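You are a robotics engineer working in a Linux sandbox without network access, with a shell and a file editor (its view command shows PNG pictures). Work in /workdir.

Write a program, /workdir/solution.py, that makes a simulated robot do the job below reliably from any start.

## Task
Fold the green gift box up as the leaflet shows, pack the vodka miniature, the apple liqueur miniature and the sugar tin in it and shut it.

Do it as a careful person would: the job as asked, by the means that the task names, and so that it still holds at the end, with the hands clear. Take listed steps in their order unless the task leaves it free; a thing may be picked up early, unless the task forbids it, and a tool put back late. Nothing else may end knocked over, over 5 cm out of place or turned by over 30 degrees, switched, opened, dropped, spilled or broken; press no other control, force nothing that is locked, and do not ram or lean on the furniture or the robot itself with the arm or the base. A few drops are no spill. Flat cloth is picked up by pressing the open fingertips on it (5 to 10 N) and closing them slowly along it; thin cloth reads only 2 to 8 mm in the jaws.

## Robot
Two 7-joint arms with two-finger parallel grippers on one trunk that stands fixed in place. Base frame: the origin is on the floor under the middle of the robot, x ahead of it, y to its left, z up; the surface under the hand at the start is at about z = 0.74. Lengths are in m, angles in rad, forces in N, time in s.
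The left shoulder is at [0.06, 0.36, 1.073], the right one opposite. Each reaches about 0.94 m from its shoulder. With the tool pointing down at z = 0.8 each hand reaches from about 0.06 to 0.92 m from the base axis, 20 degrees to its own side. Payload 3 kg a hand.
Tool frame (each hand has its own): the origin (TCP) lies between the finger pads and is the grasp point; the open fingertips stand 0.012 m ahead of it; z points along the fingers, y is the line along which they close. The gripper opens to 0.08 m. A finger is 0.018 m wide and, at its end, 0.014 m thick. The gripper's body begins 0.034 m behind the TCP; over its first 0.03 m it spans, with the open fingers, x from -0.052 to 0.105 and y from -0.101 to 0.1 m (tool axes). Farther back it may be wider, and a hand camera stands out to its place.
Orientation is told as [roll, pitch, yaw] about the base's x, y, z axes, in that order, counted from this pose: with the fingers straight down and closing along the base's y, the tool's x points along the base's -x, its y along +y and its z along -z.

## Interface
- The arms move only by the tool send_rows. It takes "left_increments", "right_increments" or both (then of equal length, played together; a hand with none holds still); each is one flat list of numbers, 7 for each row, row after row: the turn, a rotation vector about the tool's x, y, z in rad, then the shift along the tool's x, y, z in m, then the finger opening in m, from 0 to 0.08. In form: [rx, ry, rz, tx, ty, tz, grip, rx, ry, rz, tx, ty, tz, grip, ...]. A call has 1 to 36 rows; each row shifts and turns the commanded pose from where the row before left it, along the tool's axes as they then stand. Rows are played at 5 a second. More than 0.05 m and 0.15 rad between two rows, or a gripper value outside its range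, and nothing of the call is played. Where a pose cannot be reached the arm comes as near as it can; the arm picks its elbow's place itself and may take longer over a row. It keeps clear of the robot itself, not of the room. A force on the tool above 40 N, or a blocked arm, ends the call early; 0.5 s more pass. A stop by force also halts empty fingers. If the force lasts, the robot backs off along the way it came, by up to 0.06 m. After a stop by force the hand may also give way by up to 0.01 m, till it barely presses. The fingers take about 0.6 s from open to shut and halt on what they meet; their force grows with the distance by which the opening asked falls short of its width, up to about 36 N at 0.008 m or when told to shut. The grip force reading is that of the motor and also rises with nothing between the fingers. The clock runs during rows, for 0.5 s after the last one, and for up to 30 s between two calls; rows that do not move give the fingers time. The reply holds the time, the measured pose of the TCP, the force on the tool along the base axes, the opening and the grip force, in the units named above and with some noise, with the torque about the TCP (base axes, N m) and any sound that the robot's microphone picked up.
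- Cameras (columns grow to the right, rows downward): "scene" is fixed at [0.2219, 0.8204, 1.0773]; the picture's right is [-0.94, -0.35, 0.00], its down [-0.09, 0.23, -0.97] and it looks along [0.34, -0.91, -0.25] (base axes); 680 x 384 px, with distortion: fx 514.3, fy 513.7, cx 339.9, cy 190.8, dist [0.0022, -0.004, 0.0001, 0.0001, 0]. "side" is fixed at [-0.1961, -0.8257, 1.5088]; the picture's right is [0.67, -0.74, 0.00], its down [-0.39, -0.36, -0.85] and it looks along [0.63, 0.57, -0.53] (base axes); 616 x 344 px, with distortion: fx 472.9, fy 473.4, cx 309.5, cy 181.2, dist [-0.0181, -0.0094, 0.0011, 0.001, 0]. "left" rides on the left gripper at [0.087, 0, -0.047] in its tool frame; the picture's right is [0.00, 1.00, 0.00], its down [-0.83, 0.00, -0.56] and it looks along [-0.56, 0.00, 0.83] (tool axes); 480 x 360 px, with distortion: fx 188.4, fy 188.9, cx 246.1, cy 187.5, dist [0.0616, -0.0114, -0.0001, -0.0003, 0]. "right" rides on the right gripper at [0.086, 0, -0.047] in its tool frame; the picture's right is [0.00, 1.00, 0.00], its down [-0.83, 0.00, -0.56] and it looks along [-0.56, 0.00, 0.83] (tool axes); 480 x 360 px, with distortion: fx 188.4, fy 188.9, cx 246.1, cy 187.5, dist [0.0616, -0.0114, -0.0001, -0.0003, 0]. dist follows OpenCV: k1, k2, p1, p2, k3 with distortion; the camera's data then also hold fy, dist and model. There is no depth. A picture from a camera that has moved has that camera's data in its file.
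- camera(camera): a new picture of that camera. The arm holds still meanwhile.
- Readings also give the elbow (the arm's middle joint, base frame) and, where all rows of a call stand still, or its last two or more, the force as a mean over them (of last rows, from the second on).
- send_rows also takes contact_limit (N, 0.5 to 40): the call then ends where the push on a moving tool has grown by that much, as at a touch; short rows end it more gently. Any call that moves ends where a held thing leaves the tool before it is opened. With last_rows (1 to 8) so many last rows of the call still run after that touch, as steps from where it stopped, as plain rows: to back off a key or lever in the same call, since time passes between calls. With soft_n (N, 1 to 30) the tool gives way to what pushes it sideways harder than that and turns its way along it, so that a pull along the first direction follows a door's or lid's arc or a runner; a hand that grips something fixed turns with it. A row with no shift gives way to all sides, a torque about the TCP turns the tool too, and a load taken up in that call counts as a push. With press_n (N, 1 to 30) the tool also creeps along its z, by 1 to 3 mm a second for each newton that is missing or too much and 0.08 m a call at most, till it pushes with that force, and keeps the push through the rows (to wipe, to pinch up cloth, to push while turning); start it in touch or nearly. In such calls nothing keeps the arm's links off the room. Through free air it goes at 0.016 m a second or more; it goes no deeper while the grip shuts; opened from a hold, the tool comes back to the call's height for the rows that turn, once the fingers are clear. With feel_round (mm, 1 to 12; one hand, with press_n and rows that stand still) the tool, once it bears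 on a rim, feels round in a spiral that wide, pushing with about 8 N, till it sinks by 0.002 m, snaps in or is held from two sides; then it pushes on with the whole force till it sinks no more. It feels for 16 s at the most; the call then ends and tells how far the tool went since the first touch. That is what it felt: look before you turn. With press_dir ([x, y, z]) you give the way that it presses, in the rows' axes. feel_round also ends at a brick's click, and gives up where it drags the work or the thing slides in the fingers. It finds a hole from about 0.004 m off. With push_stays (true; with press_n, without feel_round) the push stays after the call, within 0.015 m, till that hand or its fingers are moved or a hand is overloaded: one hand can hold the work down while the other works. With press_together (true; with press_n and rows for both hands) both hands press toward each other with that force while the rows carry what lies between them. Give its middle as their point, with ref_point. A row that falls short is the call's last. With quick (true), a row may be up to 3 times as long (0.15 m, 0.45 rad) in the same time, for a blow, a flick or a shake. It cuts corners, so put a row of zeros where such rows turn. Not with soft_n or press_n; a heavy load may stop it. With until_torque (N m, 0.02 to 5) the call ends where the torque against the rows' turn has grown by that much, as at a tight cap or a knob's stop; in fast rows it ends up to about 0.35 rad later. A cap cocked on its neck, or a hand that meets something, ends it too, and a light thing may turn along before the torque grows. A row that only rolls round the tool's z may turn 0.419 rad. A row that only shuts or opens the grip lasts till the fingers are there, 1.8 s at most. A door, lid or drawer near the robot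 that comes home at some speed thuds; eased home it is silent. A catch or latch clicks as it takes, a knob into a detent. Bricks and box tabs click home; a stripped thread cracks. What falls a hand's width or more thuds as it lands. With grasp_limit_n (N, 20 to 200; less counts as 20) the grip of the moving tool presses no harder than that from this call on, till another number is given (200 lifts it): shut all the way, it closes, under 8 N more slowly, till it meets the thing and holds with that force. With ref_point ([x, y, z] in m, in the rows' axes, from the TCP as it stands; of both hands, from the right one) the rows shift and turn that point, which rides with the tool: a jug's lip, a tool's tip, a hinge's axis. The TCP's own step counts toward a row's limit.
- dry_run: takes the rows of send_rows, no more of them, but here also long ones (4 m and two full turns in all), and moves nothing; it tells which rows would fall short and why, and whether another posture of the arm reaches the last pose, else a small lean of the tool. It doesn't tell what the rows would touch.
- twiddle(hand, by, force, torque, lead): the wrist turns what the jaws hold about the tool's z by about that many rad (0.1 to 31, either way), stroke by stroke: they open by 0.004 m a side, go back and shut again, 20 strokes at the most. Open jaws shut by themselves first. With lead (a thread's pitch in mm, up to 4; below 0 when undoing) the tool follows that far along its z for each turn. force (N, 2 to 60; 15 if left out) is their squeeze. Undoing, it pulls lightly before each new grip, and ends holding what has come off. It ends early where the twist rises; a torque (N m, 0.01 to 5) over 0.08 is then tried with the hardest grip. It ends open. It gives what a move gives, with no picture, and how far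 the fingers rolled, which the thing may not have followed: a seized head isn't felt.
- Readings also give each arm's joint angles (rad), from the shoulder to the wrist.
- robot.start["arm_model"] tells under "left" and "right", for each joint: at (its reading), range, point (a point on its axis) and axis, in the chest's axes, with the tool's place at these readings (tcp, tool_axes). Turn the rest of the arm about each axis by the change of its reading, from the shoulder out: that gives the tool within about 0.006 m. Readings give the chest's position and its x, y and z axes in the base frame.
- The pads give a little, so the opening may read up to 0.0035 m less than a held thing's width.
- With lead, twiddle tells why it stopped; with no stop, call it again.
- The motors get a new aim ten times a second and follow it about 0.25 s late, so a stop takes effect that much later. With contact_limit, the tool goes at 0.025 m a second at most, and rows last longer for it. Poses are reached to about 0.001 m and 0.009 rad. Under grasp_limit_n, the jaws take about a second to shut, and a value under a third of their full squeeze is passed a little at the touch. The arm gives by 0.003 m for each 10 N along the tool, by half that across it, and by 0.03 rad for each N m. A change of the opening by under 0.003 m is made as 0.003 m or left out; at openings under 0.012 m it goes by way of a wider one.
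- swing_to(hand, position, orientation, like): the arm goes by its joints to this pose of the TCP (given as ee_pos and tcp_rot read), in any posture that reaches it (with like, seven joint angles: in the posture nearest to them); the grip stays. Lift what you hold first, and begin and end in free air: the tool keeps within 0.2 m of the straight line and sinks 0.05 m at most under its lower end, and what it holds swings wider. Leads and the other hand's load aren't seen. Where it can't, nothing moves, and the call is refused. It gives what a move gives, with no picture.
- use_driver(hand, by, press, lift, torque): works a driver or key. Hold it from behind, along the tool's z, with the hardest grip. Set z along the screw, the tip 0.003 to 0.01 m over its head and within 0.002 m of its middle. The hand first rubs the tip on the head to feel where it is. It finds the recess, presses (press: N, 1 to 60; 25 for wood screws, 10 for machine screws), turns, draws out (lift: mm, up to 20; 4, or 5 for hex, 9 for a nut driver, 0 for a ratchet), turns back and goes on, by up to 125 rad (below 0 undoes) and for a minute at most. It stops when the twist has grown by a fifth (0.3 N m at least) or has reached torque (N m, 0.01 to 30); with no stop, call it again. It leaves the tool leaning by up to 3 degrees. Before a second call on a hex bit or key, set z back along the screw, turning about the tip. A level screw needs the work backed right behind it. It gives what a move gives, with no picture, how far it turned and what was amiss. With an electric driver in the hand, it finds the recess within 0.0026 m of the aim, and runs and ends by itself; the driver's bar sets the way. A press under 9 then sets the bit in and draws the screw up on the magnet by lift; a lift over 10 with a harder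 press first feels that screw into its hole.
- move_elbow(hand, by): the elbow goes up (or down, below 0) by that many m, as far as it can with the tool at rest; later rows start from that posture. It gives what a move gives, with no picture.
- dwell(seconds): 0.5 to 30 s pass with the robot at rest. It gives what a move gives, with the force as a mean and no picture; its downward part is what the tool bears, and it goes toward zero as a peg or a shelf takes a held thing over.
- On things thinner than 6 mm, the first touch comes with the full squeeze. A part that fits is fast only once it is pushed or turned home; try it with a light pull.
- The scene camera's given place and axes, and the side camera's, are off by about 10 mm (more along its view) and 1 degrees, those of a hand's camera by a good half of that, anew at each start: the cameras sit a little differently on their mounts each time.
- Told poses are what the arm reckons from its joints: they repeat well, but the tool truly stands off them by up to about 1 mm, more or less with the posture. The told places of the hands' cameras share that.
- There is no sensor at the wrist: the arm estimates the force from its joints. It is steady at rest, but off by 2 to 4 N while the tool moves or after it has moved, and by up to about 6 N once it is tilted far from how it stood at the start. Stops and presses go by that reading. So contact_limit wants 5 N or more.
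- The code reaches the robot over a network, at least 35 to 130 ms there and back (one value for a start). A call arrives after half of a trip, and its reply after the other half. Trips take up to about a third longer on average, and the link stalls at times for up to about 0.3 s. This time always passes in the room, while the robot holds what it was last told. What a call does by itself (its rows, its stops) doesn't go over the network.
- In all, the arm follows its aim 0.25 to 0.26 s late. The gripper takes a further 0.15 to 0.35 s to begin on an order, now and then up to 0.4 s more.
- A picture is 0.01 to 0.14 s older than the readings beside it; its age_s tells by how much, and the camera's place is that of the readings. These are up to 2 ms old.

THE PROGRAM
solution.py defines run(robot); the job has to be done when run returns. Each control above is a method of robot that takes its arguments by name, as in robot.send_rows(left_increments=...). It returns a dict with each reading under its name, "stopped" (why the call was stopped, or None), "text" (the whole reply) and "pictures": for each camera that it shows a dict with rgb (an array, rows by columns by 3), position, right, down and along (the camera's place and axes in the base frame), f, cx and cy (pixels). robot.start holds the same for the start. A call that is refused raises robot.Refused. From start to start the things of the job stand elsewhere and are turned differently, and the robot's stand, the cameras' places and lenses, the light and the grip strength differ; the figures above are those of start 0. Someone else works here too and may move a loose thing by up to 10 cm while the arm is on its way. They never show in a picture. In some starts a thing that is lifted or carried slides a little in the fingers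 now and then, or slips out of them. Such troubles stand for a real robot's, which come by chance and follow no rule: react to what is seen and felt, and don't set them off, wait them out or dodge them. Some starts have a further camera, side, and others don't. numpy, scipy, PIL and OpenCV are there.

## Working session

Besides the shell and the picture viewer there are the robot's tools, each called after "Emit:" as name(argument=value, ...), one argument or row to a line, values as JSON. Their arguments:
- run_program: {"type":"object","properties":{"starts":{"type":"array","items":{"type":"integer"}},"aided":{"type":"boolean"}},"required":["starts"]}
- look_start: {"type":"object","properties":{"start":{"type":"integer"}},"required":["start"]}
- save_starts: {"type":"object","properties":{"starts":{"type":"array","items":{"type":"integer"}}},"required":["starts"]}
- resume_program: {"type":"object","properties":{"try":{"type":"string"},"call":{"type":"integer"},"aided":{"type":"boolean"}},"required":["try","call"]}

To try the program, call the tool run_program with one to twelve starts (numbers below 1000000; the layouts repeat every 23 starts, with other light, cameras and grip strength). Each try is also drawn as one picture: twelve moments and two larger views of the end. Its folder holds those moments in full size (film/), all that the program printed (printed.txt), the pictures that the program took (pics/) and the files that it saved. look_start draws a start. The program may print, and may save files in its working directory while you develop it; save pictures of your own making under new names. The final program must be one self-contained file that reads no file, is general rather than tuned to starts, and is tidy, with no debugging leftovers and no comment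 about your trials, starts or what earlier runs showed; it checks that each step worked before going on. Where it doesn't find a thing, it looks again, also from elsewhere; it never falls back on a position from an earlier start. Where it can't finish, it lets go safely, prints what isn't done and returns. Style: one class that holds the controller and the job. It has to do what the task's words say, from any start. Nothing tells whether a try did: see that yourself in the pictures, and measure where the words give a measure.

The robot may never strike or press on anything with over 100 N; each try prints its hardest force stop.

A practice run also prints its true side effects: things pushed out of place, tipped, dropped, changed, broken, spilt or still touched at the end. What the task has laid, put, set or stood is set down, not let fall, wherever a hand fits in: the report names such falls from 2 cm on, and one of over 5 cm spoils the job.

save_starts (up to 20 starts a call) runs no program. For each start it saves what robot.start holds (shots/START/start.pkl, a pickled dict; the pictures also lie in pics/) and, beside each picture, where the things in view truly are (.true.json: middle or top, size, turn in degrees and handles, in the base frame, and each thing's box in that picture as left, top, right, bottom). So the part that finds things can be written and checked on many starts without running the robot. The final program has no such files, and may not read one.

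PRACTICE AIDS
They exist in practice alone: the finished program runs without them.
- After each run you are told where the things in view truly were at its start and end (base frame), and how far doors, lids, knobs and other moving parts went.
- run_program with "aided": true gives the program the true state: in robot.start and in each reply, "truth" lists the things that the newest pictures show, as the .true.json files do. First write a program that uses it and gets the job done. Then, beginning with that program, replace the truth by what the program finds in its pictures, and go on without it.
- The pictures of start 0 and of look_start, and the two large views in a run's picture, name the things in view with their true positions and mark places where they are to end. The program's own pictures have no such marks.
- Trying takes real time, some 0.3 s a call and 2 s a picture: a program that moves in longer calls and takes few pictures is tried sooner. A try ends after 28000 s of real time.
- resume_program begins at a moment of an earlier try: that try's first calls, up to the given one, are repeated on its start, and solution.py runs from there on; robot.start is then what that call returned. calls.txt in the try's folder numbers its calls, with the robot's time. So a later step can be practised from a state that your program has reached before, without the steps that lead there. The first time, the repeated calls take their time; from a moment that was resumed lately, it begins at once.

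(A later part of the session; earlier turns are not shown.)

```bash
cd /workdir && sed -n 420,860p dev/main.py
```

```text
        if side > 0:
            self.start_side(side)
        self.leave_front(-side)

    def start_side(self, side):
        """Bends a side far enough for a finger to get behind it."""
        def at(angle):
            x, z = (103.4, 1.5) + 112 * polar(angle)
            return corner(side, x, -5, z)

        hand, wall = hand_of(side), hand_of(side) + ' wall'
        if self.angle(wall) < 18:
            self.get_under(side, 234, -5, 58)
            self.move(hand, *[at(a) for a in steps(16, 64, 8)], speed=90)
            self.wait(3)
            self.move(hand, *[at(a) for a in steps(56, 32, 8)], corner(side, 235, -5, 70), corner(side, 235, -5, 140), watching(side))
            self.shape.update({wall: 27, hand + ' top': 8})
            self.look(wall, hand + ' top')
        if self.angle(wall) < 18:
            raise Trouble(f'the {wall} did not come up')

    def raise_back(self):
        """Raises the back wall by its left ear, in two grips, and keeps hold of it."""
        def swing_up(start, end, lean):
            self.move('left', ear_grip(start, ear, lean, 50), ear_grip(start, ear, lean), jaws=30)
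            self.pinch('left', 'back ear')
            self.move('left', *[ear_grip(a, np.interp(a - start, (0, 25), (ear, 65)), lean) for a in steps(start + 5, end, 6)], speed=90)

        ear, end = self.angle('left back ear'), 89
        self.come_in(-1, ear_grip(self.angle('back'), ear, 35 if self.angle('back') < 18 else 60, 90), jaws=30)
        if self.angle('back') < 18:
            swing_up(self.angle('back'), 60, 35)
            self.wait(5)
            self.move('left', *[ear_grip(a, np.interp(a, (30, 45), (ear, 65)), 35) for a in steps(55, 28, 5)], speed=90)
            self.let_go('left')
            self.move('left', ear_grip(28, ear, 35, 50))
            self.shape['back'] = 25
            self.look('back')
            if self.angle('back') < 18:
                raise Trouble('the back wall did not come up')
        swing_up(self.angle('back'), end, 60)
        self.leave_front(1)
        self.shape.update({'back': 88, 'left back ear': 65})
        for _ in range(3):
            self.look('back')
            if self.angle('back') > 86.5:
                return
            end += min(89 - self.angle('back'), 10)
            self.move('left', ear_grip(end, 65, 60), speed=40)
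        raise Trouble('the back wall does not stand upright')

    def roll_side(self, side):
        """Rolls a side up and over its ears."""
        def finger(x, z, width, lean, back=0.0):
            return pose((side * x, 0, z), ry(side * lean) @ ALONG, (0, side * (width / 2 + back), 12))

        def push(wall, top):
            x, z = on_inner_wall(wall, top, 43)
            return finger(max(x, on_inner_wall(wall, top, 61)[0]), z, 44, 12, 14)

        def shove(x):
            return finger(x, 44, -80, 40)

        hand = hand_of(side)
        if self.angle(hand + ' wall') < 38:
            self.come_in(side, finger(245, 42, 44, 12, 14), jaws=44)
            self.move(hand, *[push(*a) for a in ((20, 2), (30, 2), (42, 4), (55, 6), (70, 10), (84, 15), (88, 25), (90, 35), (90, 45))], speed=65)
            tops = steps(50, 80, 5)
        else:  # a side that has sprung back stays curled, so the outer finger has to lead
            self.come_in(side, shove(210), jaws=80)
            self.move(hand, shove(106), speed=50)
            tops = steps(65, 80, 5)
        self.shape.update({hand + ' wall': 50, hand + ' top': 50, hand + ' inner': 55})
        points = [on_inner_wall(90, top, 29 + (top - 45) / 5) for top in tops]
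        self.move(hand, *[finger(x, z, 109 - x, np.interp(top, (55, 80), (12, 0))) for top, (x, z) in zip(tops, points)],
                  jaws=[109 - x for x, _ in points], speed=20)
        self.latch_side(side)

    def latch_side(self, side):
        """Squeezes and rocks a rolled side. Leaning outward lifts its tabs off the floor, leaning inward drives them into their slots."""
        def squeeze(lean, z=37.0):
            return pose((side * 98.5, 0, z), ry(side * lean) @ ALONG)

        hand, self.clicks = hand_of(side), 0
        self.move(hand, shift(x=-side * 4) @ squeeze(-9), jaws=30, speed=60)
        self.move(hand, jaws=0)
        for _ in range(8):
            self.move(hand, squeeze(-9), squeeze(1))
            if self.width(hand) < 9.6:
                break
        for _ in range(4):
            self.move(hand, squeeze(-14))
            if self.clicks < 2:
                self.move(hand, jaws=15)
                self.move(hand, squeeze(-10, 29), speed=20)
            if self.clicks >= 2:
                break
            self.move(hand, squeeze(-5))
            self.move(hand, jaws=0)
        else:
            raise Trouble(f'the tabs of the {hand} side did not click home')
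        self.let_go(hand, 40, 65)
        self.move(hand, shift(x=side * 60) @ squeeze(0, 142))
        fixed = {hand + ' wall': 90, hand + ' top': 82, hand + ' inner': 98, hand + ' back ear': 90, hand + ' front ear': 90}
        self.shape.update(fixed)
        self.loose = [name for name in self.loose if name not in fixed]

    def close_right_side(self):
        self.watch('back', 'right wall', 'right top', 'right inner')
        self.hold_front(1, 70)
        self.look()
        self.raise_back()
        self.roll_side(1)
        self.move('left', *[hinge((-100, 61.6, 0), rz(a)) @ self.local('left') for a in (7, 15)], speed=90)
        self.let_go('left', 20)
        self.move('left', shift(z=35) @ self.local('left'), pose((-150, 0, 125), ALONG))
        self.shape['left back ear'] = 86

    def close_left_side(self):
        self.watch('left back ear', 'left wall', 'left top', 'left inner')
        self.hold_front(1, 70)
        self.look()
        self.start_side(-1)
        self.roll_side(-1)
        self.leave_front(1)

    # ------------------------------------------------------------------ packing

    def card(self):
        poses = placed(self.shape)[RIM_PANEL]
        return np.einsum('nij,nj->ni', poses[:, :3, :2], RIM_POINT) + poses[:, :3, 3]

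    def best_grip(self, name, leaning):
        """The hand and the grip, in the gift's frame, that keep clear of everything with the least turn; first, by how much they fail to."""
        thing = self.gifts[name]
        others = [moved(T, GIFTS[other].form.solid) for other, T in self.gifts.items() if other != name]
        obstacles = np.concatenate([self.card(), moved(self.leaflet, TENT), *others])
        hand, options = 'left' if thing[1, 3] > self.shape['y'] else 'right', []
        for upright in GIFTS[name].form.grips:
            for roll, pitch in product((0, -14, 14), (0, -20, 20)) if leaning else [(0, 0)]:
                grip = shift(z=abs(roll) / 2) @ upright @ pose((0, 0, 0), rx(roll) @ ry(pitch))
                way = [shift(z=z) @ thing @ grip for z in (0, 70, 160, 310)]
                fault = max(max(6 - clearance(T, 64, obstacles), strain(hand, T)) for T in way)
                options.append((fault, abs(roll) + abs(pitch) + 10 * way[0][0, 0], hand, grip))
        fault, _, hand, grip = min(options, key=lambda option: option[:2])
        return fault, hand, grip

    def pick(self, name, leaning=False):
        """Takes a gift off the table. Returns the hand and the gift's pose in it."""
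        _, hand, grip = self.best_grip(name, leaning)
        idle = 1 if hand == 'left' else -1
        self.fly(hand_of(idle), pose((500, self.shape['y'] - idle * 420, 0), rz(60 * idle) @ DOWN))
        self.fly(hand, self.gifts[name] @ grip)
        for height in (180, 70, 45, 110, 70):
            expected, target = self.gifts[name], self.gifts[name] @ grip
            above = shift(z=height) @ target
            self.play({hand: [raised(above, self.aim[hand][2, 3]), above]}, {hand: 80})
            seen = self.spot(name, self.views(hand))
            grip = min(grip, hinge(grip[:3, 3], rz(180)) @ grip, key=lambda other: apart(target, self.gifts[name] @ other, 50))
            if apart(target, self.gifts[name] @ grip, 50) > 35:
                raise Trouble(f'the {name} is no longer where it was')
            if seen and height < 120 and apart(expected, self.gifts[name], 50) < 8:
                break
        else:
            raise Trouble(f'the {name} is not clearly seen')
        self.play({hand: [shift(z=z) @ self.gifts[name] @ grip for z in (35, 0)]}, {hand: 64}, speed=80)
        self.pinch(hand, name, GIFTS[name].form.width)
        self.play({hand: [shift(z=35) @ self.aim[hand]]})
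        return hand, inverse(grip)

    def in_hand(self, hand, held):
        """Where the gift lies in the hand now, since it may have slid or tipped between the pads."""
        name = self.holding[hand]
        found = fit_gift(GIFTS[name], self.views(hand), self.shape, self.whites,
                         lambda x, z, pitch: self.measured(hand) @ pose((x, 0, z), ry(pitch)) @ held, [(0, 0, 0)], (2, 2, 4))
        return held if found is None else inverse(self.measured(hand)) @ found

    def set_down(self, hand, held, place, axes, lowest):
        """Lowers the gift until it touches down with its middle over a place, lets go and rises."""
        form = GIFTS[self.holding[hand]].form
        bottom = moved(pose((0, 0, 0), axes) @ held, form.solid)[:, 2].min()
        down = raised(pose(place - (*(axes @ held[:3, 3])[:2], bottom), axes), lowest)
        self.play({hand: [raised(down, self.aim[hand][2, 3]), shift(z=26) @ down]})
        self.check_grip(hand, form.width)
        with suppress(Trouble):
            self.play({hand: [down]}, speed=25, contact_limit=12.0)
        self.let_go(hand, self.width(hand) + 9)
        out = self.aim[hand] @ shift(z=-30)
        self.play({hand: [out, shift(z=70) @ out]})

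    def put_aside(self, name, keep_off, distance):
        """Lays a gift on the nearest free part of the table that is this far from some points."""
        hand, held = self.pick(name, leaning=True)
        thing = self.gifts[name]
        spots = moved(self.table, [(x, y, 0) for x in range(70, 560, 10) for y in range(45, 1200, 10)])
        others = [T[:3, 3] for other, T in self.gifts.items() if other != name]
        reach = np.linalg.norm((spots - SHOULDERS[hand])[:, :2], axis=1)
        faults = [least - cKDTree(np.array(points)[:, :2]).query(spots[:, :2])[0]
                  for points, least in ((keep_off, distance), (moved(self.leaflet, TENT), 120), (others, 115))]
        fault = np.maximum(np.max(faults + [340 - reach, reach - 680], axis=0), 0)
        spot = spots[np.argmin(20 * fault + np.linalg.norm(spots - thing[:3, 3], axis=1))]
        axes = rz(-yaw_of(self.aim[hand] @ pose((0, 0, 0), DOWN))) @ self.aim[hand][:3, :3]
        self.play({hand: [pose((*spot[:2], self.aim[hand][2, 3]), self.aim[hand][:3, :3])]})
        self.set_down(hand, self.in_hand(hand, held), spot, axes, TABLE + inverse(held)[2, 3])
        if not self.spot(name, self.views(hand)):
            raise Trouble(f'the {name} is not where it was laid')

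    def in_box(self, name):
        return moved(inverse(self.box) @ self.gifts[name], GIFTS[name].form.solid)

    def packed(self, name):
        return (np.abs(self.in_box(name)[:, :2]) < (102, 68)).all()

    def free_slot(self, name):
        """Which of the three places side by side in the box the other gifts leave most free."""
        x, y, _ = np.concatenate([self.in_box(other) for other in GIFTS if other != name]).T
        return min(GIFTS[name].slots, key=lambda slot: np.sum((np.abs(x - 50 * slot) < 23) & (np.abs(y) < 60)))

    def pack(self, name):
        self.seek(name)
        self.look()
        if self.packed(name):
            return
        if self.best_grip(name, False)[0] > 0:
            self.put_aside(name, self.card(), 135)
        hand, held = self.pick(name)
        slot, here = self.free_slot(name), self.local(hand)
        out = np.sign(here[0, 3]) * 275
        axes = ry(-12 * slot) @ ALONG
        detour = [pose((out, here[1, 3], here[2, 3]), here[:3, :3]), pose((out, 0, here[2, 3]), here[:3, :3])]
        self.move(hand, *detour, pose((out, -15, here[2, 3]), ALONG), pose((0.7 * out, -15, 105), ALONG), pose((0.5 * out, -15, 108), axes))
        self.look()
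        held = self.in_hand(hand, held)
        self.set_down(hand, held, moved(self.box, (50 * slot, 3 * abs(slot), 4)), self.box[:3, :3] @ axes, TABLE + (26 if slot else 36))
        self.move(hand, pose((50 * slot, -15, 150), ALONG), jaws=80)
        if not self.spot(name, self.views(hand), 3) or not self.packed(name):
            raise Trouble(f'the {name} is not seen in the box')

    # ------------------------------------------------------------------ shutting

    def tuck_grip(self, side, out=0.0, **angles):
        return self.panel('tuck', **angles) @ pose((side * 30, 286 + out, 1.5), rx(-90) @ outward(side))

    def hold_tuck(self, side):
        hand = hand_of(side)
        self.come_in(side, self.tuck_grip(side, 75), jaws=50)
        if self.look() > 12:
            raise Trouble('the box is no longer where it was')
        self.move(hand, self.tuck_grip(side, 50), self.tuck_grip(side))
        self.pinch(hand, 'tuck flap')

    def overbend_wing(self, side, target):
        def at(angle):
            place = self.panel(hand + ' wing', **{hand + ' wing': angle}) @ shift(side * 128, 192)
            return pose(place[:3, 3] - place[:3, 2] * (np.abs(place[:3, 2] @ axes[:, :2]) @ (9, 14)), axes, (0, 0, 12))

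        hand, axes = hand_of(side), rz(-side * 15) @ ry(side * 60) @ ALONG
        self.come_in(side, shift(x=side * 70, z=40) @ at(-25), jaws=0)
        self.move(hand, shift(x=side * 45) @ at(-25), at(-25))
        self.move(hand, *[at(a) for a in steps(-15, target, 12)], speed=90)
        self.wait(7)
        self.move(hand, *[at(a) for a in steps(140, 65, 18)], shift(x=side * 110, z=60) @ at(65))

    def fold_wing(self, side):
        wing, holder = hand_of(side) + ' wing', hand_of(-side)
        self.watch(wing, 'lid')
        self.hold_tuck(-side)
        self.crease(wing, 76, 91, partial(self.overbend_wing, side))
        self.let_go(holder, 40, 70)

    def hold_wall(self):
        down = pose((-105, 0, 66), outward(-1, 38), (-3, 0, 12))
        self.move('left', shift(x=-40, z=40) @ down, shift(x=-10, z=15) @ down, shift(z=4) @ down, jaws=70)
        self.move('left', shift(z=-7) @ down, speed=15)

    def leave_wall(self):
        self.move('left', self.local('left') @ shift(z=-60), watching(-1))

    def overbend_tuck(self, target):
        """Bends the tuck flap in the jaws. The lid leans back meanwhile, so that the hand clears the front wall."""
        def at(angle, out=0.0):
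            return self.tuck_grip(1, out, lid=np.interp(angle, (65, 100), (self.angle('lid'), -10)), tuck=min(angle, 100))

        self.hold_tuck(1)
        self.hold_wall()
        self.move('right', *[at(a) for a in steps(self.angle('tuck'), target, 8)], speed=120)
        self.wait(7)
        self.move('right', *[at(a) for a in steps(target - 8, 58, 8)])
        self.let_go('right', 40)
        self.move('right', at(58, 50), shift(z=60) @ at(30, 50))
        self.leave_wall()

    def open_lid(self):
        """Pushes a lid that has sprung back upright again, by the edge of its tuck flap."""
        def at(lid):
            return pose(moved(self.panel('tuck', lid=lid), (20, 300, 1.5)), rx(15) @ outward(1), (0, -14, 0))

        first = shift(y=-18) @ at(self.angle('lid'))
        self.hold_wall()
        self.move('right', shift(x=200, z=50) @ first, shift(z=50) @ first, first, jaws=0)
        self.move('right', *[at(a) for a in steps(self.angle('lid'), -14, 8)], speed=60)
        self.wait(7)
        self.move('right', shift(y=-30) @ at(-14), shift(y=-30, z=60) @ at(-14))
        self.leave_wall()
        self.shape['lid'] = 0
        self.watch('lid', 'tuck')
        if self.angle('lid') > 20:
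            raise Trouble('the lid does not stand open')

    def on_lid(self, lid, tilt, width, reach=49.0):
        """The rear fingertip on the lid this far from its crease, and the hand tilted forward from square to it."""
        return self.panel('lid', lid=lid) @ pose((0, 124.6 + reach, 0), rx(180 + tilt) @ outward(1), (0, -width / 2, 12))

    def tuck_in(self):
        """Takes the lid down by its corner, wedged between the fingertips, and steers the tuck flap in behind the front wall."""
        def wedge(lid):
            tuck = 111 - (111 - self.angle('tuck')) * np.interp(lid, (self.angle('lid'), 56), (1, 0)) ** 1.5
            front = moved(self.panel('tuck', lid=lid, tuck=tuck), (0, 287, 0))
            depth = moved(inverse(self.panel('lid', lid=lid)), front)[2] - 1
            tilt = np.degrees(np.arcsin(depth / 70)) + self.angle('back') + lid - 180
            return pose(front, rx(max(tilt, -20)) @ outward(1), (0, 35, 12))

        self.hold_wall()
        self.move('right', raised(self.local('right'), 270), shift(z=45) @ wedge(self.angle('lid')), jaws=70)
        if self.look() > 12:
            raise Trouble('the box is no longer where it was')
        entered = 157 - self.angle('back')
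        self.move('right', *[wedge(a) for a in steps(self.angle('lid'), entered, 5)], speed=70)
        self.shape.update({'lid': 40, 'tuck': 62})
        handover = ((2, 26, 73), (5, 16, 76), (8, 6, 80), (11, -1, 80))
        self.move('right', *[self.on_lid(entered + more, tilt, width) for more, tilt, width in handover], jaws=[width for *_, width in handover], speed=120)
        self.move('right', *[self.on_lid(a, -1, 80) for a in steps(entered + 11, entered + 22, 4)], speed=40)
        self.wait(5)
        self.play({'right': [shift(z=50) @ self.aim['right']]})
        self.leave_wall()

    def shut_lid(self):
        self.watch('lid', 'tuck')
        if self.angle('lid') < 66:
            if self.angle('lid') > 20:
                self.open_lid()
            self.crease('tuck', 42, 60, self.overbend_tuck, ['lid'])
            self.tuck_in()
            self.shape.update({'back': 91, 'lid': 89, 'tuck': 90})
            self.watch('lid', 'tuck')
        if self.angle('lid') < 66:
            raise Trouble('the tuck flap did not go in')
        self.move('right', shift(z=70) @ self.on_lid(80, 6, 0, 92), self.on_lid(self.angle('lid') - 6, 6, 0, 92), jaws=0)
        self.move('right', self.on_lid(182.5 - self.angle('back'), 6, 0, 92), speed=20)
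        self.wait(5)
        self.play({'right': [shift(z=120) @ self.aim['right']]})
        self.wait(5)
        self.watch('lid')
        if self.angle('back') + self.angle('lid') < 175:
            raise Trouble('the lid does not stay shut')

    # ------------------------------------------------------------------ the job

    def steps(self):
        return [('find the things', self.survey), ('lay the blank out', self.lay_out), ('raise the front wall', self.raise_front),
                *[(f'fold the {hand_of(side)} ears in', partial(self.fold_ears, side)) for side in (1, -1)],
                ('raise the back and close the right side', self.close_right_side), ('close the left side', self.close_left_side),
                *[(f'pack the {name}', partial(self.pack, name)) for name in GIFTS],
                *[(f'bend the {hand_of(side)} wing', partial(self.fold_wing, side)) for side in (1, -1)], ('shut the lid', self.shut_lid)]

    def attempt(self, what, step):
        for _ in range(6):
            try:
                step()
                return True
            except (Trouble, ValueError, cv2.error) as trouble:
                print(f'Could not {what}: {trouble}')
                self.back_off()
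        return False

    def run(self):
        todo = self.steps()
        while todo and self.attempt(*todo[0]):
            todo.pop(0)
        print('Not done: ' + '; '.join(what for what, _ in todo) if todo else 'The box is folded, packed and shut.')


def run(robot):
    GiftBox(robot).run()
```

```bash
cd /workdir && cat runs/074_start101/printed.txt | tail; awk '{n=substr($1,2)+0} n>=325 && n<=350' runs/074_start101/log.txt | cut -c1-260; cat dev/wrap.py
```

```text
Could not bend the left wing: stopped (left hand): the force on the tool passed its limit at 203 N (the readings are from after the stop); the commanded pose is now the measured one
  (call 339)
ended at step 12, call 428, t=900.5
#325 fold_wing/watch/come_in l [-225  -10  170] w=79.8 F=[0 2 0] r [239  37 198] w=0.0 F=[0 0 0] 
#326 fold_wing/watch/come_in l [-225  -10  170] w=79.8 F=[0 1 0] r [290  37 198] w=0.0 F=[-2  0  0] 
#327 watch/come_in/swing l [-225  -10  170] w=79.8 F=[1 1 0] r [290 -10 280] w=0.0 F=[-1 -1 -2] 
#328 fold_wing/watch/come_in l [-225  -10  170] w=79.8 F=[1 1 0] r [226 -10 280] w=80.1 F=[ 2 -1 -1] 
#330 LOOK fold_wing/watch/look 0.79 0.8s d=[-1.2 -0.5 -0.4] lid=-1.0-1.4 lt=78.9+3.1 lw=0.2-1.7 rw=91.0-7.1
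#331 fold_wing/hold_tuck/come_in l [-227  -13  170] w=79.8 F=[2 1 1] r [290  -9 280] w=80.1 F=[-2  0  0] 
#332 hold_tuck/come_in/swing l [-227  -13  170] w=79.8 F=[1 1 0] r [290  71 301] w=80.1 F=[ 1  0 -1] 
#333 fold_wing/hold_tuck/come_in l [-227  -13  170] w=79.8 F=[1 1 0] r [ 30  71 300] w=50.1 F=[1 0 0] 
#335 LOOK fold_wing/hold_tuck/look 0.81 0.1s d=[-0.2 -0.1  0.2] lt=78.9+3.1 rw=91.0-7.1
#336 fold_wing/hold_tuck l [-227  -11  170] w=79.8 F=[0 1 0] r [ 30  70 226] w=50.1 F=[0 0 1] 
#337 fold_wing/hold_tuck/pinch l [-227  -11  170] w=79.8 F=[0 1 0] r [ 30  69 226] w=2.7 F=[0 0 1] 
#338 crease/overbend_wing/come_in l [-290  -10  170] w=79.8 F=[2 1 1] r [ 30  70 226] w=2.7 F=[-1  0  1] 
#339 overbend_wing/come_in/swing l [-128  -19  186] w=79.8 F=[0 3 6] r [ 30  70 227] w=2.7 F=[4 1 2] stopped (left hand): the force on the tool passed its limit at 203 N (the readings are from after the stop); the commanded pose is now the measured one
#340 back_off/back_off/let_go l [-128  -19  186] w=79.8 F=[1 3 3] r [ 30  69 226] w=22.8 F=[ 1  1 -1] 
#341 back_off/back_off l [-128  -19  186] w=79.8 F=[1 3 2] r [ 30  72 286] w=22.8 F=[ 0 -2 -1] 
#342 back_off/back_off l [-122   13  236] w=79.8 F=[2 2 0] r [ 30  72 286] w=22.8 F=[ 0 -2 -1] 
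#343 fold_wing/watch/come_in l [-291   13  236] w=79.8 F=[4 1 0] r [ 30  72 286] w=22.8 F=[ 0 -1  1] 
#344 watch/come_in/swing l [-290  -10  170] w=79.8 F=[0 0 1] r [ 30  72 286] w=22.8 F=[ 0 -2  1] 
#345 fold_wing/watch/come_in l [-225  -10  170] w=79.8 F=[1 2 0] r [ 30  72 286] w=22.8 F=[ 1 -2  1] 
#346 fold_wing/watch/come_in l [-225  -10  170] w=79.8 F=[1 2 0] r [290  71 285] w=22.8 F=[-1  0  0] 
#347 watch/come_in/swing l [-225  -10  170] w=79.8 F=[1 1 1] r [290 -10 281] w=22.8 F=[ 0 -1 -2] 
#348 fold_wing/watch/come_in l [-225  -10  170] w=79.8 F=[1 1 1] r [226 -11 280] w=79.5 F=[1 0 0] 
#350 LOOK fold_wing/watch/look 0.86 0.8s d=[-0.4  0.1 -0.3] lid=-1.0-1.8 lt=78.9+3.1 lw=0.8-1.1 rw=90.9-7.5


# ---- practice wrapper (never part of the final file)
import pickle, base64, time, traceback
np.set_printoptions(precision=1, suppress=True, linewidth=200)
SHORT = {'front': 'F', 'back': 'B', 'tuck': 'tuck', 'lid': 'lid'}
for _s in HANDS: SHORT.update({f'{_s} {a}': _s[0] + b for a, b in (('front ear', 'fe'), ('back ear', 'be'), ('wall', 'o'), ('top', 't'), ('inner', 'i'), ('wing', 'w'))})
def mine(k):
    for a, b in (('front wall', 'front'), ('back wall', 'back'), ('tuck flap', 'tuck'), ('outer wall', 'wall'), ('wall top', 'top'), ('inner wall', 'inner'), ('lid wing', 'wing')): k = k.replace(a, b)
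    return k
def log(*a):
    with open('log.txt', 'a') as f: print(*a, file=f)
class Dev(GiftBox):
    def __init__(s, robot):
        s.n = 0; s.truth = {}; s.tag = ''; s.fails = 0
        super().__init__(robot); s.take(robot.start)
    def take(s, rep):
        t = rep.get('truth')
        if t:
            if isinstance(t, dict): t = t.get('things', t)
            for x in t: s.truth[x['name'].replace('green gift box ', '')] = dict(x, at=s.n)
    def call(s, control, **a):
        s.n += 1; r = super().call(control, **a)
        if control == 'camera':
            s.take(r)
            with open('views.pkl', 'ab') as f: pickle.dump(dict(n=s.n, camera=a['camera'], state={k: v for k, v in s.state.items() if k not in ('pictures', 'text', 'truth', 'arm_model')}, truth=dict(s.truth), tag=s.tag, shape=dict(s.shape), loose=list(s.loose), changed=getattr(s, 'changed', None), by=s.where()), f)
        else:
            B = s.box if 'x' in s.shape else np.eye(4)
            log(f'#{s.n} {s.where()}', *[f"{h[0]} {(inverse(B) @ s.measured(h))[:3, 3].round().astype(int)} w={s.width(h):.1f} F={np.round(B[:3, :3].T @ s.state[h + '_ft_force']).astype(int)}" for h in HANDS], r.get('stopped') or '', *re.findall('heard.*', r.get('text', '')), *[l + str(np.round([s.state[h + '_joint angles'] for h in HANDS], 2).tolist()) for l in r.get('text', '').split('\n') if 'short' in l or 'reach' in l])
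        return r
    def play(s, *a, **k):
        super().play(*a, **k)
        if s.truth and s.where().endswith('tuck_in') and s.aim['right'][2, 3] < TABLE + 120:
            s.call('camera', camera='scene'); t = s.true_shape(); log(f'#{s.n} TUCK', (inverse(s.box) @ on_table(t['x'], t['y'], t['yaw']))[:2, 3], {k: t[k] for k in ('lid', 'tuck', 'front') if k in t})
    def where(s):
        return '/'.join([f.name for f in traceback.extract_stack() if f.name in GiftBox.__dict__ and f.name not in ('run', 'attempt', 'call', 'send', 'play', 'move', 'views')][-3:])
    def true_shape(s):
        b = s.truth['green gift box']; c = np.array(b['centre']); yaw = b['yaw']; num = []
        for k, off in (('tuck flap', 90), ('lid', 90), ('back wall', 90), ('left inner wall', 180), ('right inner wall', 0), ('left wall top', 180), ('right wall top', 0), ('left outer wall', 180), ('right outer wall', 0), ('front wall', -90)):
            if k in s.truth and 'pivot' in s.truth[k] and s.truth[k]['at'] == b['at']:
                v = np.array(s.truth[k]['pivot']) - c; d = wrap(np.degrees(np.arctan2(v[1], v[0])) - off - yaw)
                if abs(d) < 1 and np.linalg.norm(v[:2]) > 0.1: num.append(d)
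        return dict({mine(k): v['now'] for k, v in s.truth.items() if 'now' in v and v['at'] >= s.n - 2}, x=c[0] * 1e3, y=c[1] * 1e3, yaw=yaw + (np.mean(num) if num else 0))
    def look(s, *changed, views=None):
        s.changed = changed; views = views or s.views(); s.changed = None; keep = {}
        real = globals()['track']
        def spy(*a): keep['r'] = real(*a); return keep['r']
        globals()['track'] = spy; t0 = time.process_time()
        try: return super().look(*changed, views=views)
        except Trouble:
            if not TRUST: raise
            return 0
        finally:
            globals()['track'] = real; r = keep['r']; e = r.shape
            if s.truth:
                t = s.true_shape()
                log(f"#{s.n} LOOK {s.where()} {r.share:.2f} {time.process_time() - t0:.1f}s d={np.array([wrap(e[k] - t[k]) for k in PLACE])}", *[f"{SHORT[k]}={t[k]:.1f}{e.get(k, 0) - t[k]:+.1f}" for k in SHORT if k in t and (k in changed or abs(e.get(k, 0) - t[k]) > 2.5)])
                if TRUST: s.shape.update(t)
            else: log(f"#{s.n} LOOK {s.where()} {r.share:.2f} {np.array([e[k] for k in PLACE])}", *[f"{SHORT[k]}={e.get(k, 0):.1f}" for k in s.loose])
    def spot(s, name, views, z=0.0):
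        ok = super().spot(name, views, z); t = s.truth.get(name)
        log(f'#{s.n} SPOT {name[:5]}', ok and (s.gifts[name][:2, 3], round(yaw_of(s.gifts[name]))), t and (np.array(t['centre']) * 1e3, t['yaw'], t['tilt'])); return ok
    def in_hand(s, hand, held):
        r = super().in_hand(hand, held); t = s.truth.get(s.holding[hand])
        log(f'#{s.n} HELD', held[:3, 3], r[:3, 3], np.degrees(twist(held, r)), t and (moved(inverse(s.measured(hand)), np.array(t['centre']) * 1e3), t['tilt'])); return r
    def back_off(s):
        print(f'  (call {s.n})'); s.fails += 1
        if s.fails > FAILS: s.call('camera', camera='scene'); s.views(); raise StopIteration
        super().back_off()
def run(robot):
    c = Dev(robot); first = 0
    if RESUME:
        st = pickle.loads(base64.b64decode(RESUME)); first = st.pop('_done') + 1; c.__dict__.update(st); c.fails = 0
    try:
        for i, (what, step) in list(enumerate(c.steps()))[first:]:
            c.tag = what; log('==', i, what)
            if not c.attempt(what, step): print('GAVE UP', what); break
            pickle.dump(dict({k: v for k, v in c.__dict__.items() if k not in ('robot', 'state')}, _done=i), open(f'after_{i}.pkl', 'wb'))
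            if i == UNTIL: break
    except StopIteration: pass
    print(f'ended at step {i}, call {c.n}, t={c.state["clock"]}')
```

```bash
cd /workdir && sed -n 1,330p dev/vis.py
```

```text
import re
from collections import namedtuple
from contextlib import suppress
from functools import partial
from itertools import cycle, product

import numpy as np
import cv2
from scipy.spatial import cKDTree
from scipy.spatial.transform import Rotation

HANDS = ('left', 'right')
SIDES = (-1, 1)
TABLE = 740.0
DOWN = np.diag([-1.0, 1.0, -1.0])


# ---------------------------------------------------------------------- poses (mm and degrees)

def turn(axis, degrees):
    return cv2.Rodrigues(np.radians(degrees) * np.asarray(axis, float))[0]


def rx(degrees):
    return turn((1, 0, 0), degrees)


def ry(degrees):
    return turn((0, 1, 0), degrees)


def rz(degrees):
    return turn((0, 0, 1), degrees)


def pose(place, axes=np.eye(3), point=(0, 0, 0)):
    """The pose with these axes that has its own `point` at `place`."""
    T = np.eye(4)
    T[:3, :3] = axes
    T[:3, 3] = np.asarray(place, float) - axes @ np.asarray(point, float)
    return T


def hinge(point, axes):
    return pose(point, axes, point)


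def shift(x=0.0, y=0.0, z=0.0):
    return pose((x, y, z))


def on_table(x, y, yaw):
    return pose((x, y, TABLE), rz(yaw))


def yaw_of(T):
    return np.degrees(np.arctan2(T[1, 0], T[0, 0]))


def raised(T, z):
    return shift(z=max(z - T[2, 3], 0)) @ T


def moved(T, points):
    return np.asarray(points, float) @ T[:3, :3].T + T[:3, 3]


def inverse(T):
    return np.linalg.inv(T)


def twist(A, B):
    return Rotation.from_matrix(A[:3, :3].T @ B[:3, :3]).as_rotvec()


def apart(A, B, radius=0.0):
    """How far two poses differ, for a thing of this radius."""
    return np.linalg.norm(A[:3, 3] - B[:3, 3]) + radius * np.linalg.norm(twist(A, B))


def blend(A, B, s):
    return pose(A[:3, 3] + s * (B[:3, 3] - A[:3, 3]), A[:3, :3] @ Rotation.from_rotvec(s * twist(A, B)).as_matrix())


def polar(degrees):
    return np.array([np.cos(np.radians(degrees)), np.sin(np.radians(degrees))])


def wrap(degrees):
    return (degrees + 180) % 360 - 180


def steps(a, b, size):
    return np.linspace(a, b, int(np.ceil(abs(b - a) / size)) + 1)


def at_height(points, z):
    return np.c_[points, np.broadcast_to(z, len(points))]


def hand_of(side):
    return 'right' if side > 0 else 'left'


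def outward(side, lean=0.0):
    """Jaws across the box, camera and lean toward this side."""
    return ry(side * lean) @ rz(90 + 90 * side) @ DOWN


ALONG = rz(90) @ DOWN


# ---------------------------------------------------------------------- the blank
# Its frame: the origin under the middle of the floor panel, x to the right, y toward the lid. The card is 3 mm thick.

def both(half):
    return half + [(-x, y) for x, y in half[::-1]]


def across(half):
    return [(x, -y) for x, y in half] + half[::-1]


def cut_blank():
    """Each panel's parent, a point on its crease, the crease's axis and its outline, counter-clockwise."""
    ear = [(100, 65.4), (154, 65.4), (157.5, 69), (157.5, 107), (132, 120.7), (100, 122.6)]
    wing = [(92, 128), (100, 128.8), (110, 133.3), (119, 139.9), (128.7, 150.6), (136.6, 161.6), (146.4, 178.5), (146.4, 218.7), (92, 238.1)]
    panels = {'base': (None, (0, 0), (1, 0), both([(103.4, -61.6), (103.4, 61.6)])),
              'front': ('base', (0, -61.6), (-1, 0), both([(100, -124.4), (100, -61.6)])),
              'back': ('base', (0, 61.6), (1, 0), both([(100, 61.6), (100, 124.6)])),
              'lid': ('back', (0, 124.6), (1, 0), both([(92, 124.6), (92, 243.9)])),
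              'tuck': ('lid', (0, 243.9), (1, 0), both([(88.3, 243.9), (88.3, 282), (86, 289), (81.5, 294.5), (75, 298.7), (67, 300.5)]))}
    for side in (1, -1):
        name = hand_of(side) + ' '
        for part, parent, crease, outline in (
                ('back ear', 'back', 100, ear),
                ('front ear', 'front', 100, [(x, -y) for x, y in ear[::-1]]),
                ('wall', 'base', 103.4, across([(103.4, 63.3), (166.3, 63.3)])),
                ('top', name + 'wall', 166.3, across([(166.3, 59.2), (173.1, 59.2)])),
                ('inner', name + 'top', 173.1, across([(173.1, 59.2), (234.2, 55.9)])),
                ('wing', 'lid', 92, wing)):
            panels[name + part] = (parent, (side * crease, 0), (0, -side), [(side * x, y) for x, y in outline[::side]])
    return panels


PANELS = cut_blank()
NAMES = list(PANELS)
PLACE = ('x', 'y', 'yaw')
MOUNTS = {h: [f'{h} camera {i}' for i in range(6)] for h in HANDS}


def panel_poses(shape):
    """Where each panel's flat coordinates lie in the box's frame, with the creases at these angles."""
    poses = {}
    for name, (parent, point, axis, _) in PANELS.items():
        poses[name] = poses[parent] @ hinge((*point, 1.5), turn((*axis, 0), shape.get(name, 0))) if parent else np.eye(4)
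    return poses


def placed(shape):
    return on_table(*(shape[k] for k in PLACE)) @ np.array(list(panel_poses(shape).values()))


def sides_of(outline):
    """The corners of a convex outline, its sides and their outward normals."""
    corners = np.array(outline, float)
    sides = np.roll(corners, -1, axis=0) - corners
    return corners, sides, sides[:, ::-1] * (1, -1) / np.linalg.norm(sides, axis=1)[:, None]


BOUNDS = [(normals.T, (corners * normals).sum(1)) for corners, _, normals in (sides_of(p[3]) for p in PANELS.values())]


def within(panel, points, margin=0.0):
    normals, offsets = BOUNDS[panel]
    return (points @ normals - offsets < margin).all(-1)


def rim_points():
    """Points round each panel: the panel, the place, the outward normal and the panel beyond (-1 at a cut edge)."""
    rim = []
    for i, (name, (parent, _, _, outline)) in enumerate(PANELS.items()):
        joined = [j for j, other in enumerate(NAMES) if other == parent or PANELS[other][0] == name]
        holes = [[(x + u, y + v) for u, v in both([(2.4, 12.9), (2.4, -12.9)])] for x in (-96.8, 96.8) for y in (-32.6, 32.6)] if not parent else []
        for corner, side, normal in (edge for loop in [outline] + holes for edge in zip(*sides_of(loop))):
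            count = max(round(np.linalg.norm(side) / 5), 1)
            for point in corner + np.outer((np.arange(count) + 0.5) / count, side):
                rim.append((i, point, normal, next((j for j in joined if within(j, point + 0.3 * normal)), -1)))
    return [np.array(column) for column in zip(*rim)]


RIM_PANEL, RIM_POINT, RIM_NORMAL, RIM_BEYOND = rim_points()


# ---------------------------------------------------------------------- seeing the box

def eye_of(view, shape):
    """The camera's pose, with its mount as calibrated."""
    mount = np.array([shape.get(k, 0.0) for k in MOUNTS.get(view['name'], range(6))])
    return view['pose'] @ pose(mount[:3], turn(mount[3:], 1))


def project(view, eye, points):
    local = (points - eye[:3, 3]) @ eye[:3, :3]
    flat = local[..., :2] / np.maximum(local[..., 2:], 2)
    r2 = np.minimum((flat ** 2).sum(-1, keepdims=True), 3)
    return flat * (1 + view['dist'][0] * r2 + view['dist'][1] * r2 ** 2) * view['focal'] + view['centre']


def sample(image, pixels):
    return cv2.remap(image, pixels.astype(np.float32), None, cv2.INTER_LINEAR, borderMode=cv2.BORDER_REPLICATE)


def in_frame(view, pixels, margin=4):
    return ((pixels > margin) & (pixels < np.array(view['green'].shape[::-1]) - 1 - margin)).all(-1)


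def hand_parts(width):
    """Boxes round the parts of a hand in its tool frame, the camera last."""
    parts = [((-32, -103, -110), (32, 103, -33)), ((-56, -92, -420), (56, 92, -100)), ((-54, -30, -92), (-30, 30, -42))]
    for s in SIDES:
        parts += [((-11, s * (width / 2 - 2), -15), (11, s * (width / 2 + 17), 13)), ((-12, s * (width / 2 + 3), -34), (12, s * (width / 2 + 28), -12))]
    return np.sort(parts + [((30, -20, -95), (114, 20, -38))], axis=1)


def behind_hands(view, eye, points):
    """Which of these points a part of either hand hides."""
    hidden = np.zeros(len(points), bool)
    for hand, (T, width) in view['hands'].items():
        source = moved(inverse(T), eye[:3, 3])
        rays = moved(inverse(T), points) - source + 1e-9
        for part in hand_parts(width)[:-1 if hand == view['name'] else None]:
            ends = (part[:, None] - source) / rays
            hidden |= np.maximum(ends.min(0).max(1), 0) < np.minimum(ends.max(0).min(1), 1)
    return hidden


def crossing(panel, P, eye, points):
    """Whether the sight line through each point meets this panel, and how far beyond the point."""
    start = moved(inverse(P), eye[:3, 3])
    ray = moved(inverse(P), points) - start
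    share = (1.5 - start[2]) / (ray[..., 2] + 1e-9)
    return within(panel, start[:2] + share[..., None] * ray[..., :2], 1.5) & (share > 0), (share - 1) * np.linalg.norm(ray, axis=-1)


def edges_in(view, shape):
    """The card's edges that this view should show: panel, place on it, pixel, outward normal, and whether only green lies behind."""
    eye, poses = eye_of(view, shape), placed(shape)
    T, cut = poses[RIM_PANEL], RIM_BEYOND < 0
    source = np.einsum('ni,nij->nj', eye[:3, 3] - T[:, :3, 3], T[:, :3, :3])
    out = at_height(RIM_NORMAL, 0)
    along, sight = np.cross((0, 0, 1), out), source - at_height(RIM_POINT, 1.5)
    sight /= np.linalg.norm(sight, axis=1)[:, None]
    away = np.cross(along, sight) * np.sign(sight[:, 2:])
    away /= np.linalg.norm(away, axis=1)[:, None] + 1e-9
    onward = np.einsum('nki,nkj,nj->ni', T[:, :3, :3], poses[RIM_BEYOND][:, :3, :3], out)
    local = at_height(RIM_POINT, 1.5) + 1.5 * np.where(cut[:, None], np.sign(sight) * (0, 0, 1), away)
    world = np.einsum('nij,nj->ni', T[:, :3, :3], local) + T[:, :3, 3]
    pixel = project(view, eye, world)
    tangent = project(view, eye, world + np.einsum('nij,nj->ni', T[:, :3, :3], along)) - pixel
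    size = np.linalg.norm(tangent, axis=1) + 1e-9
    normal = tangent[:, ::-1] * (-1, 1) * np.sign(sight[:, 2:]) / size[:, None]
    keep = in_frame(view, pixel) & (cut | ((onward * away).sum(1) < -0.05)) & (np.abs(sight[:, 2]) > 0.1)
    keep[keep] = ~behind_hands(view, eye, world[keep])
    backed = np.zeros(len(keep), bool)
    for j, P in enumerate(poses):
        met, gap = crossing(j, P, eye, world)
        met &= (RIM_PANEL != j) & (RIM_BEYOND != j)
        keep &= ~(met & (gap < 4))
        backed |= met
    backed &= ~(cut & ((out * sight).sum(1) * size > 0.4))
    return [a[keep] for a in (RIM_PANEL, local, pixel, normal, backed, np.minimum(size, 1))]


def find_edges(view, pixel, normal, backed, reach):
    """How far along each normal the picture changes most like a card's edge, and how clearly. Green on green differs in light alone."""
    offsets = np.arange(-reach - 2, reach + 3)
    line = pixel[:, None] + offsets[:, None] * normal[:, None]
    tangent = (normal[:, ::-1] * (1, -1))[:, None]
    green, light = (np.mean([sample(view[k], line + t * tangent) for t in (-2.4, -1.2, 0, 1.2, 2.4)], axis=0) for k in ('green', 'light'))
    profile = np.where(backed[:, None], light, green)
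    fall = profile[:, :-2] - profile[:, 2:]
    fall[backed] = np.abs(fall[backed])
    before, peak, after = fall[:, :-2], fall[:, 1:-1], fall[:, 2:]
    level = np.maximum(profile[:, :-4], profile[:, 4:])
    clear = np.clip((peak - 3) / (0.3 * np.maximum(level, 12)) - 0.3, 0, 1) * (peak >= before) * (peak > after) * (green[:, :-4] > 7)
    best = (clear * np.exp(-(offsets[2:-2] / reach) ** 2)).argmax(1)[:, None]
    before, peak, after, clear = (np.take_along_axis(a, best, 1)[:, 0] for a in (before, peak, after, clear))
    return best[:, 0] - reach + np.clip((after - before) / np.maximum(2 * (2 * peak - before - after), 1e-6), -0.5, 0.5), clear


Fit = namedtuple('Fit', 'shape share merit')


def fit(views, guess, doubt, reaches=(10, 7, 5, 3, 2, 2)):
    """Fits the values named in `doubt` to the edges in the views. Returns the shape, the share of edges found and a merit to rank fits by."""
    shape, keys = dict(guess), list(doubt)
    firmness = 1 / np.array([doubt[k] for k in keys]) ** 2
    for reach in reaches:
        nudged = [dict(shape, **{k: shape.get(k, 0) + 0.05}) for k in keys]
        poses = [placed(other) for other in nudged]
        rows = []
        for view in views:
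            panel, local, pixel, normal, backed, size = edges_in(view, shape)
            if len(panel):
                slopes = [((project(view, eye_of(view, other), np.einsum('nij,nj->ni', P[panel, :3, :3], local) + P[panel, :3, 3]) - pixel) * normal).sum(1) / 0.05
                          for other, P in zip(nudged, poses)]
                rows.append((np.array(slopes).T, *find_edges(view, pixel, normal, backed, reach), size, backed))
        if not rows:
            return Fit(shape, 0.0, 0.0)
        slopes, offset, clear, size, backed = (np.concatenate(column) for column in zip(*rows))
        step = np.zeros(len(keys))
        for scale in np.geomspace(reach, max(reach / 8, 0.4), 8):
            weight = 0.5 * clear * size / (1 + ((offset - slopes @ step) / (1.5 * scale)) ** 2) ** 2 / scale ** 2
            normal_matrix = slopes.T @ (slopes * weight[:, None]) + np.diag(firmness)
            step = np.linalg.solve(normal_matrix, slopes.T @ (weight * offset) - firmness * [shape.get(k, 0) - guess.get(k, 0) for k in keys])
        shape.update({k: shape.get(k, 0) + d for k, d in zip(keys, step)})
    found = size * ((clear > 0.3) & (np.abs(offset - slopes @ step) < 1.5))
    return Fit(shape, found[~backed].sum() / (size[~backed].sum() + 5), found @ np.where(backed, 0.7, 2) - size @ np.where(backed, 0.2, 1))


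def make_view(name, picture, hands):
    rgb = np.asarray(picture['rgb'], np.float32)
    axes = Rotation.from_matrix(np.array([picture[k] for k in ('right', 'down', 'along')]).T).as_matrix()
    green, light = (cv2.GaussianBlur(rgb @ np.float32(weights), (0, 0), 0.6) for weights in ((-0.5, 1, -0.5), (0, 0.3, 0)))
    return {'name': name, 'hands': hands, 'rgb': rgb, 'green': green, 'light': light,
            'pose': pose(np.array(picture['position']) * 1e3, axes), 'dist': picture.get('dist', (0, 0)),
            'focal': (picture['f'], picture.get('fy', picture['f'])), 'centre': (picture['cx'], picture['cy'])}
```

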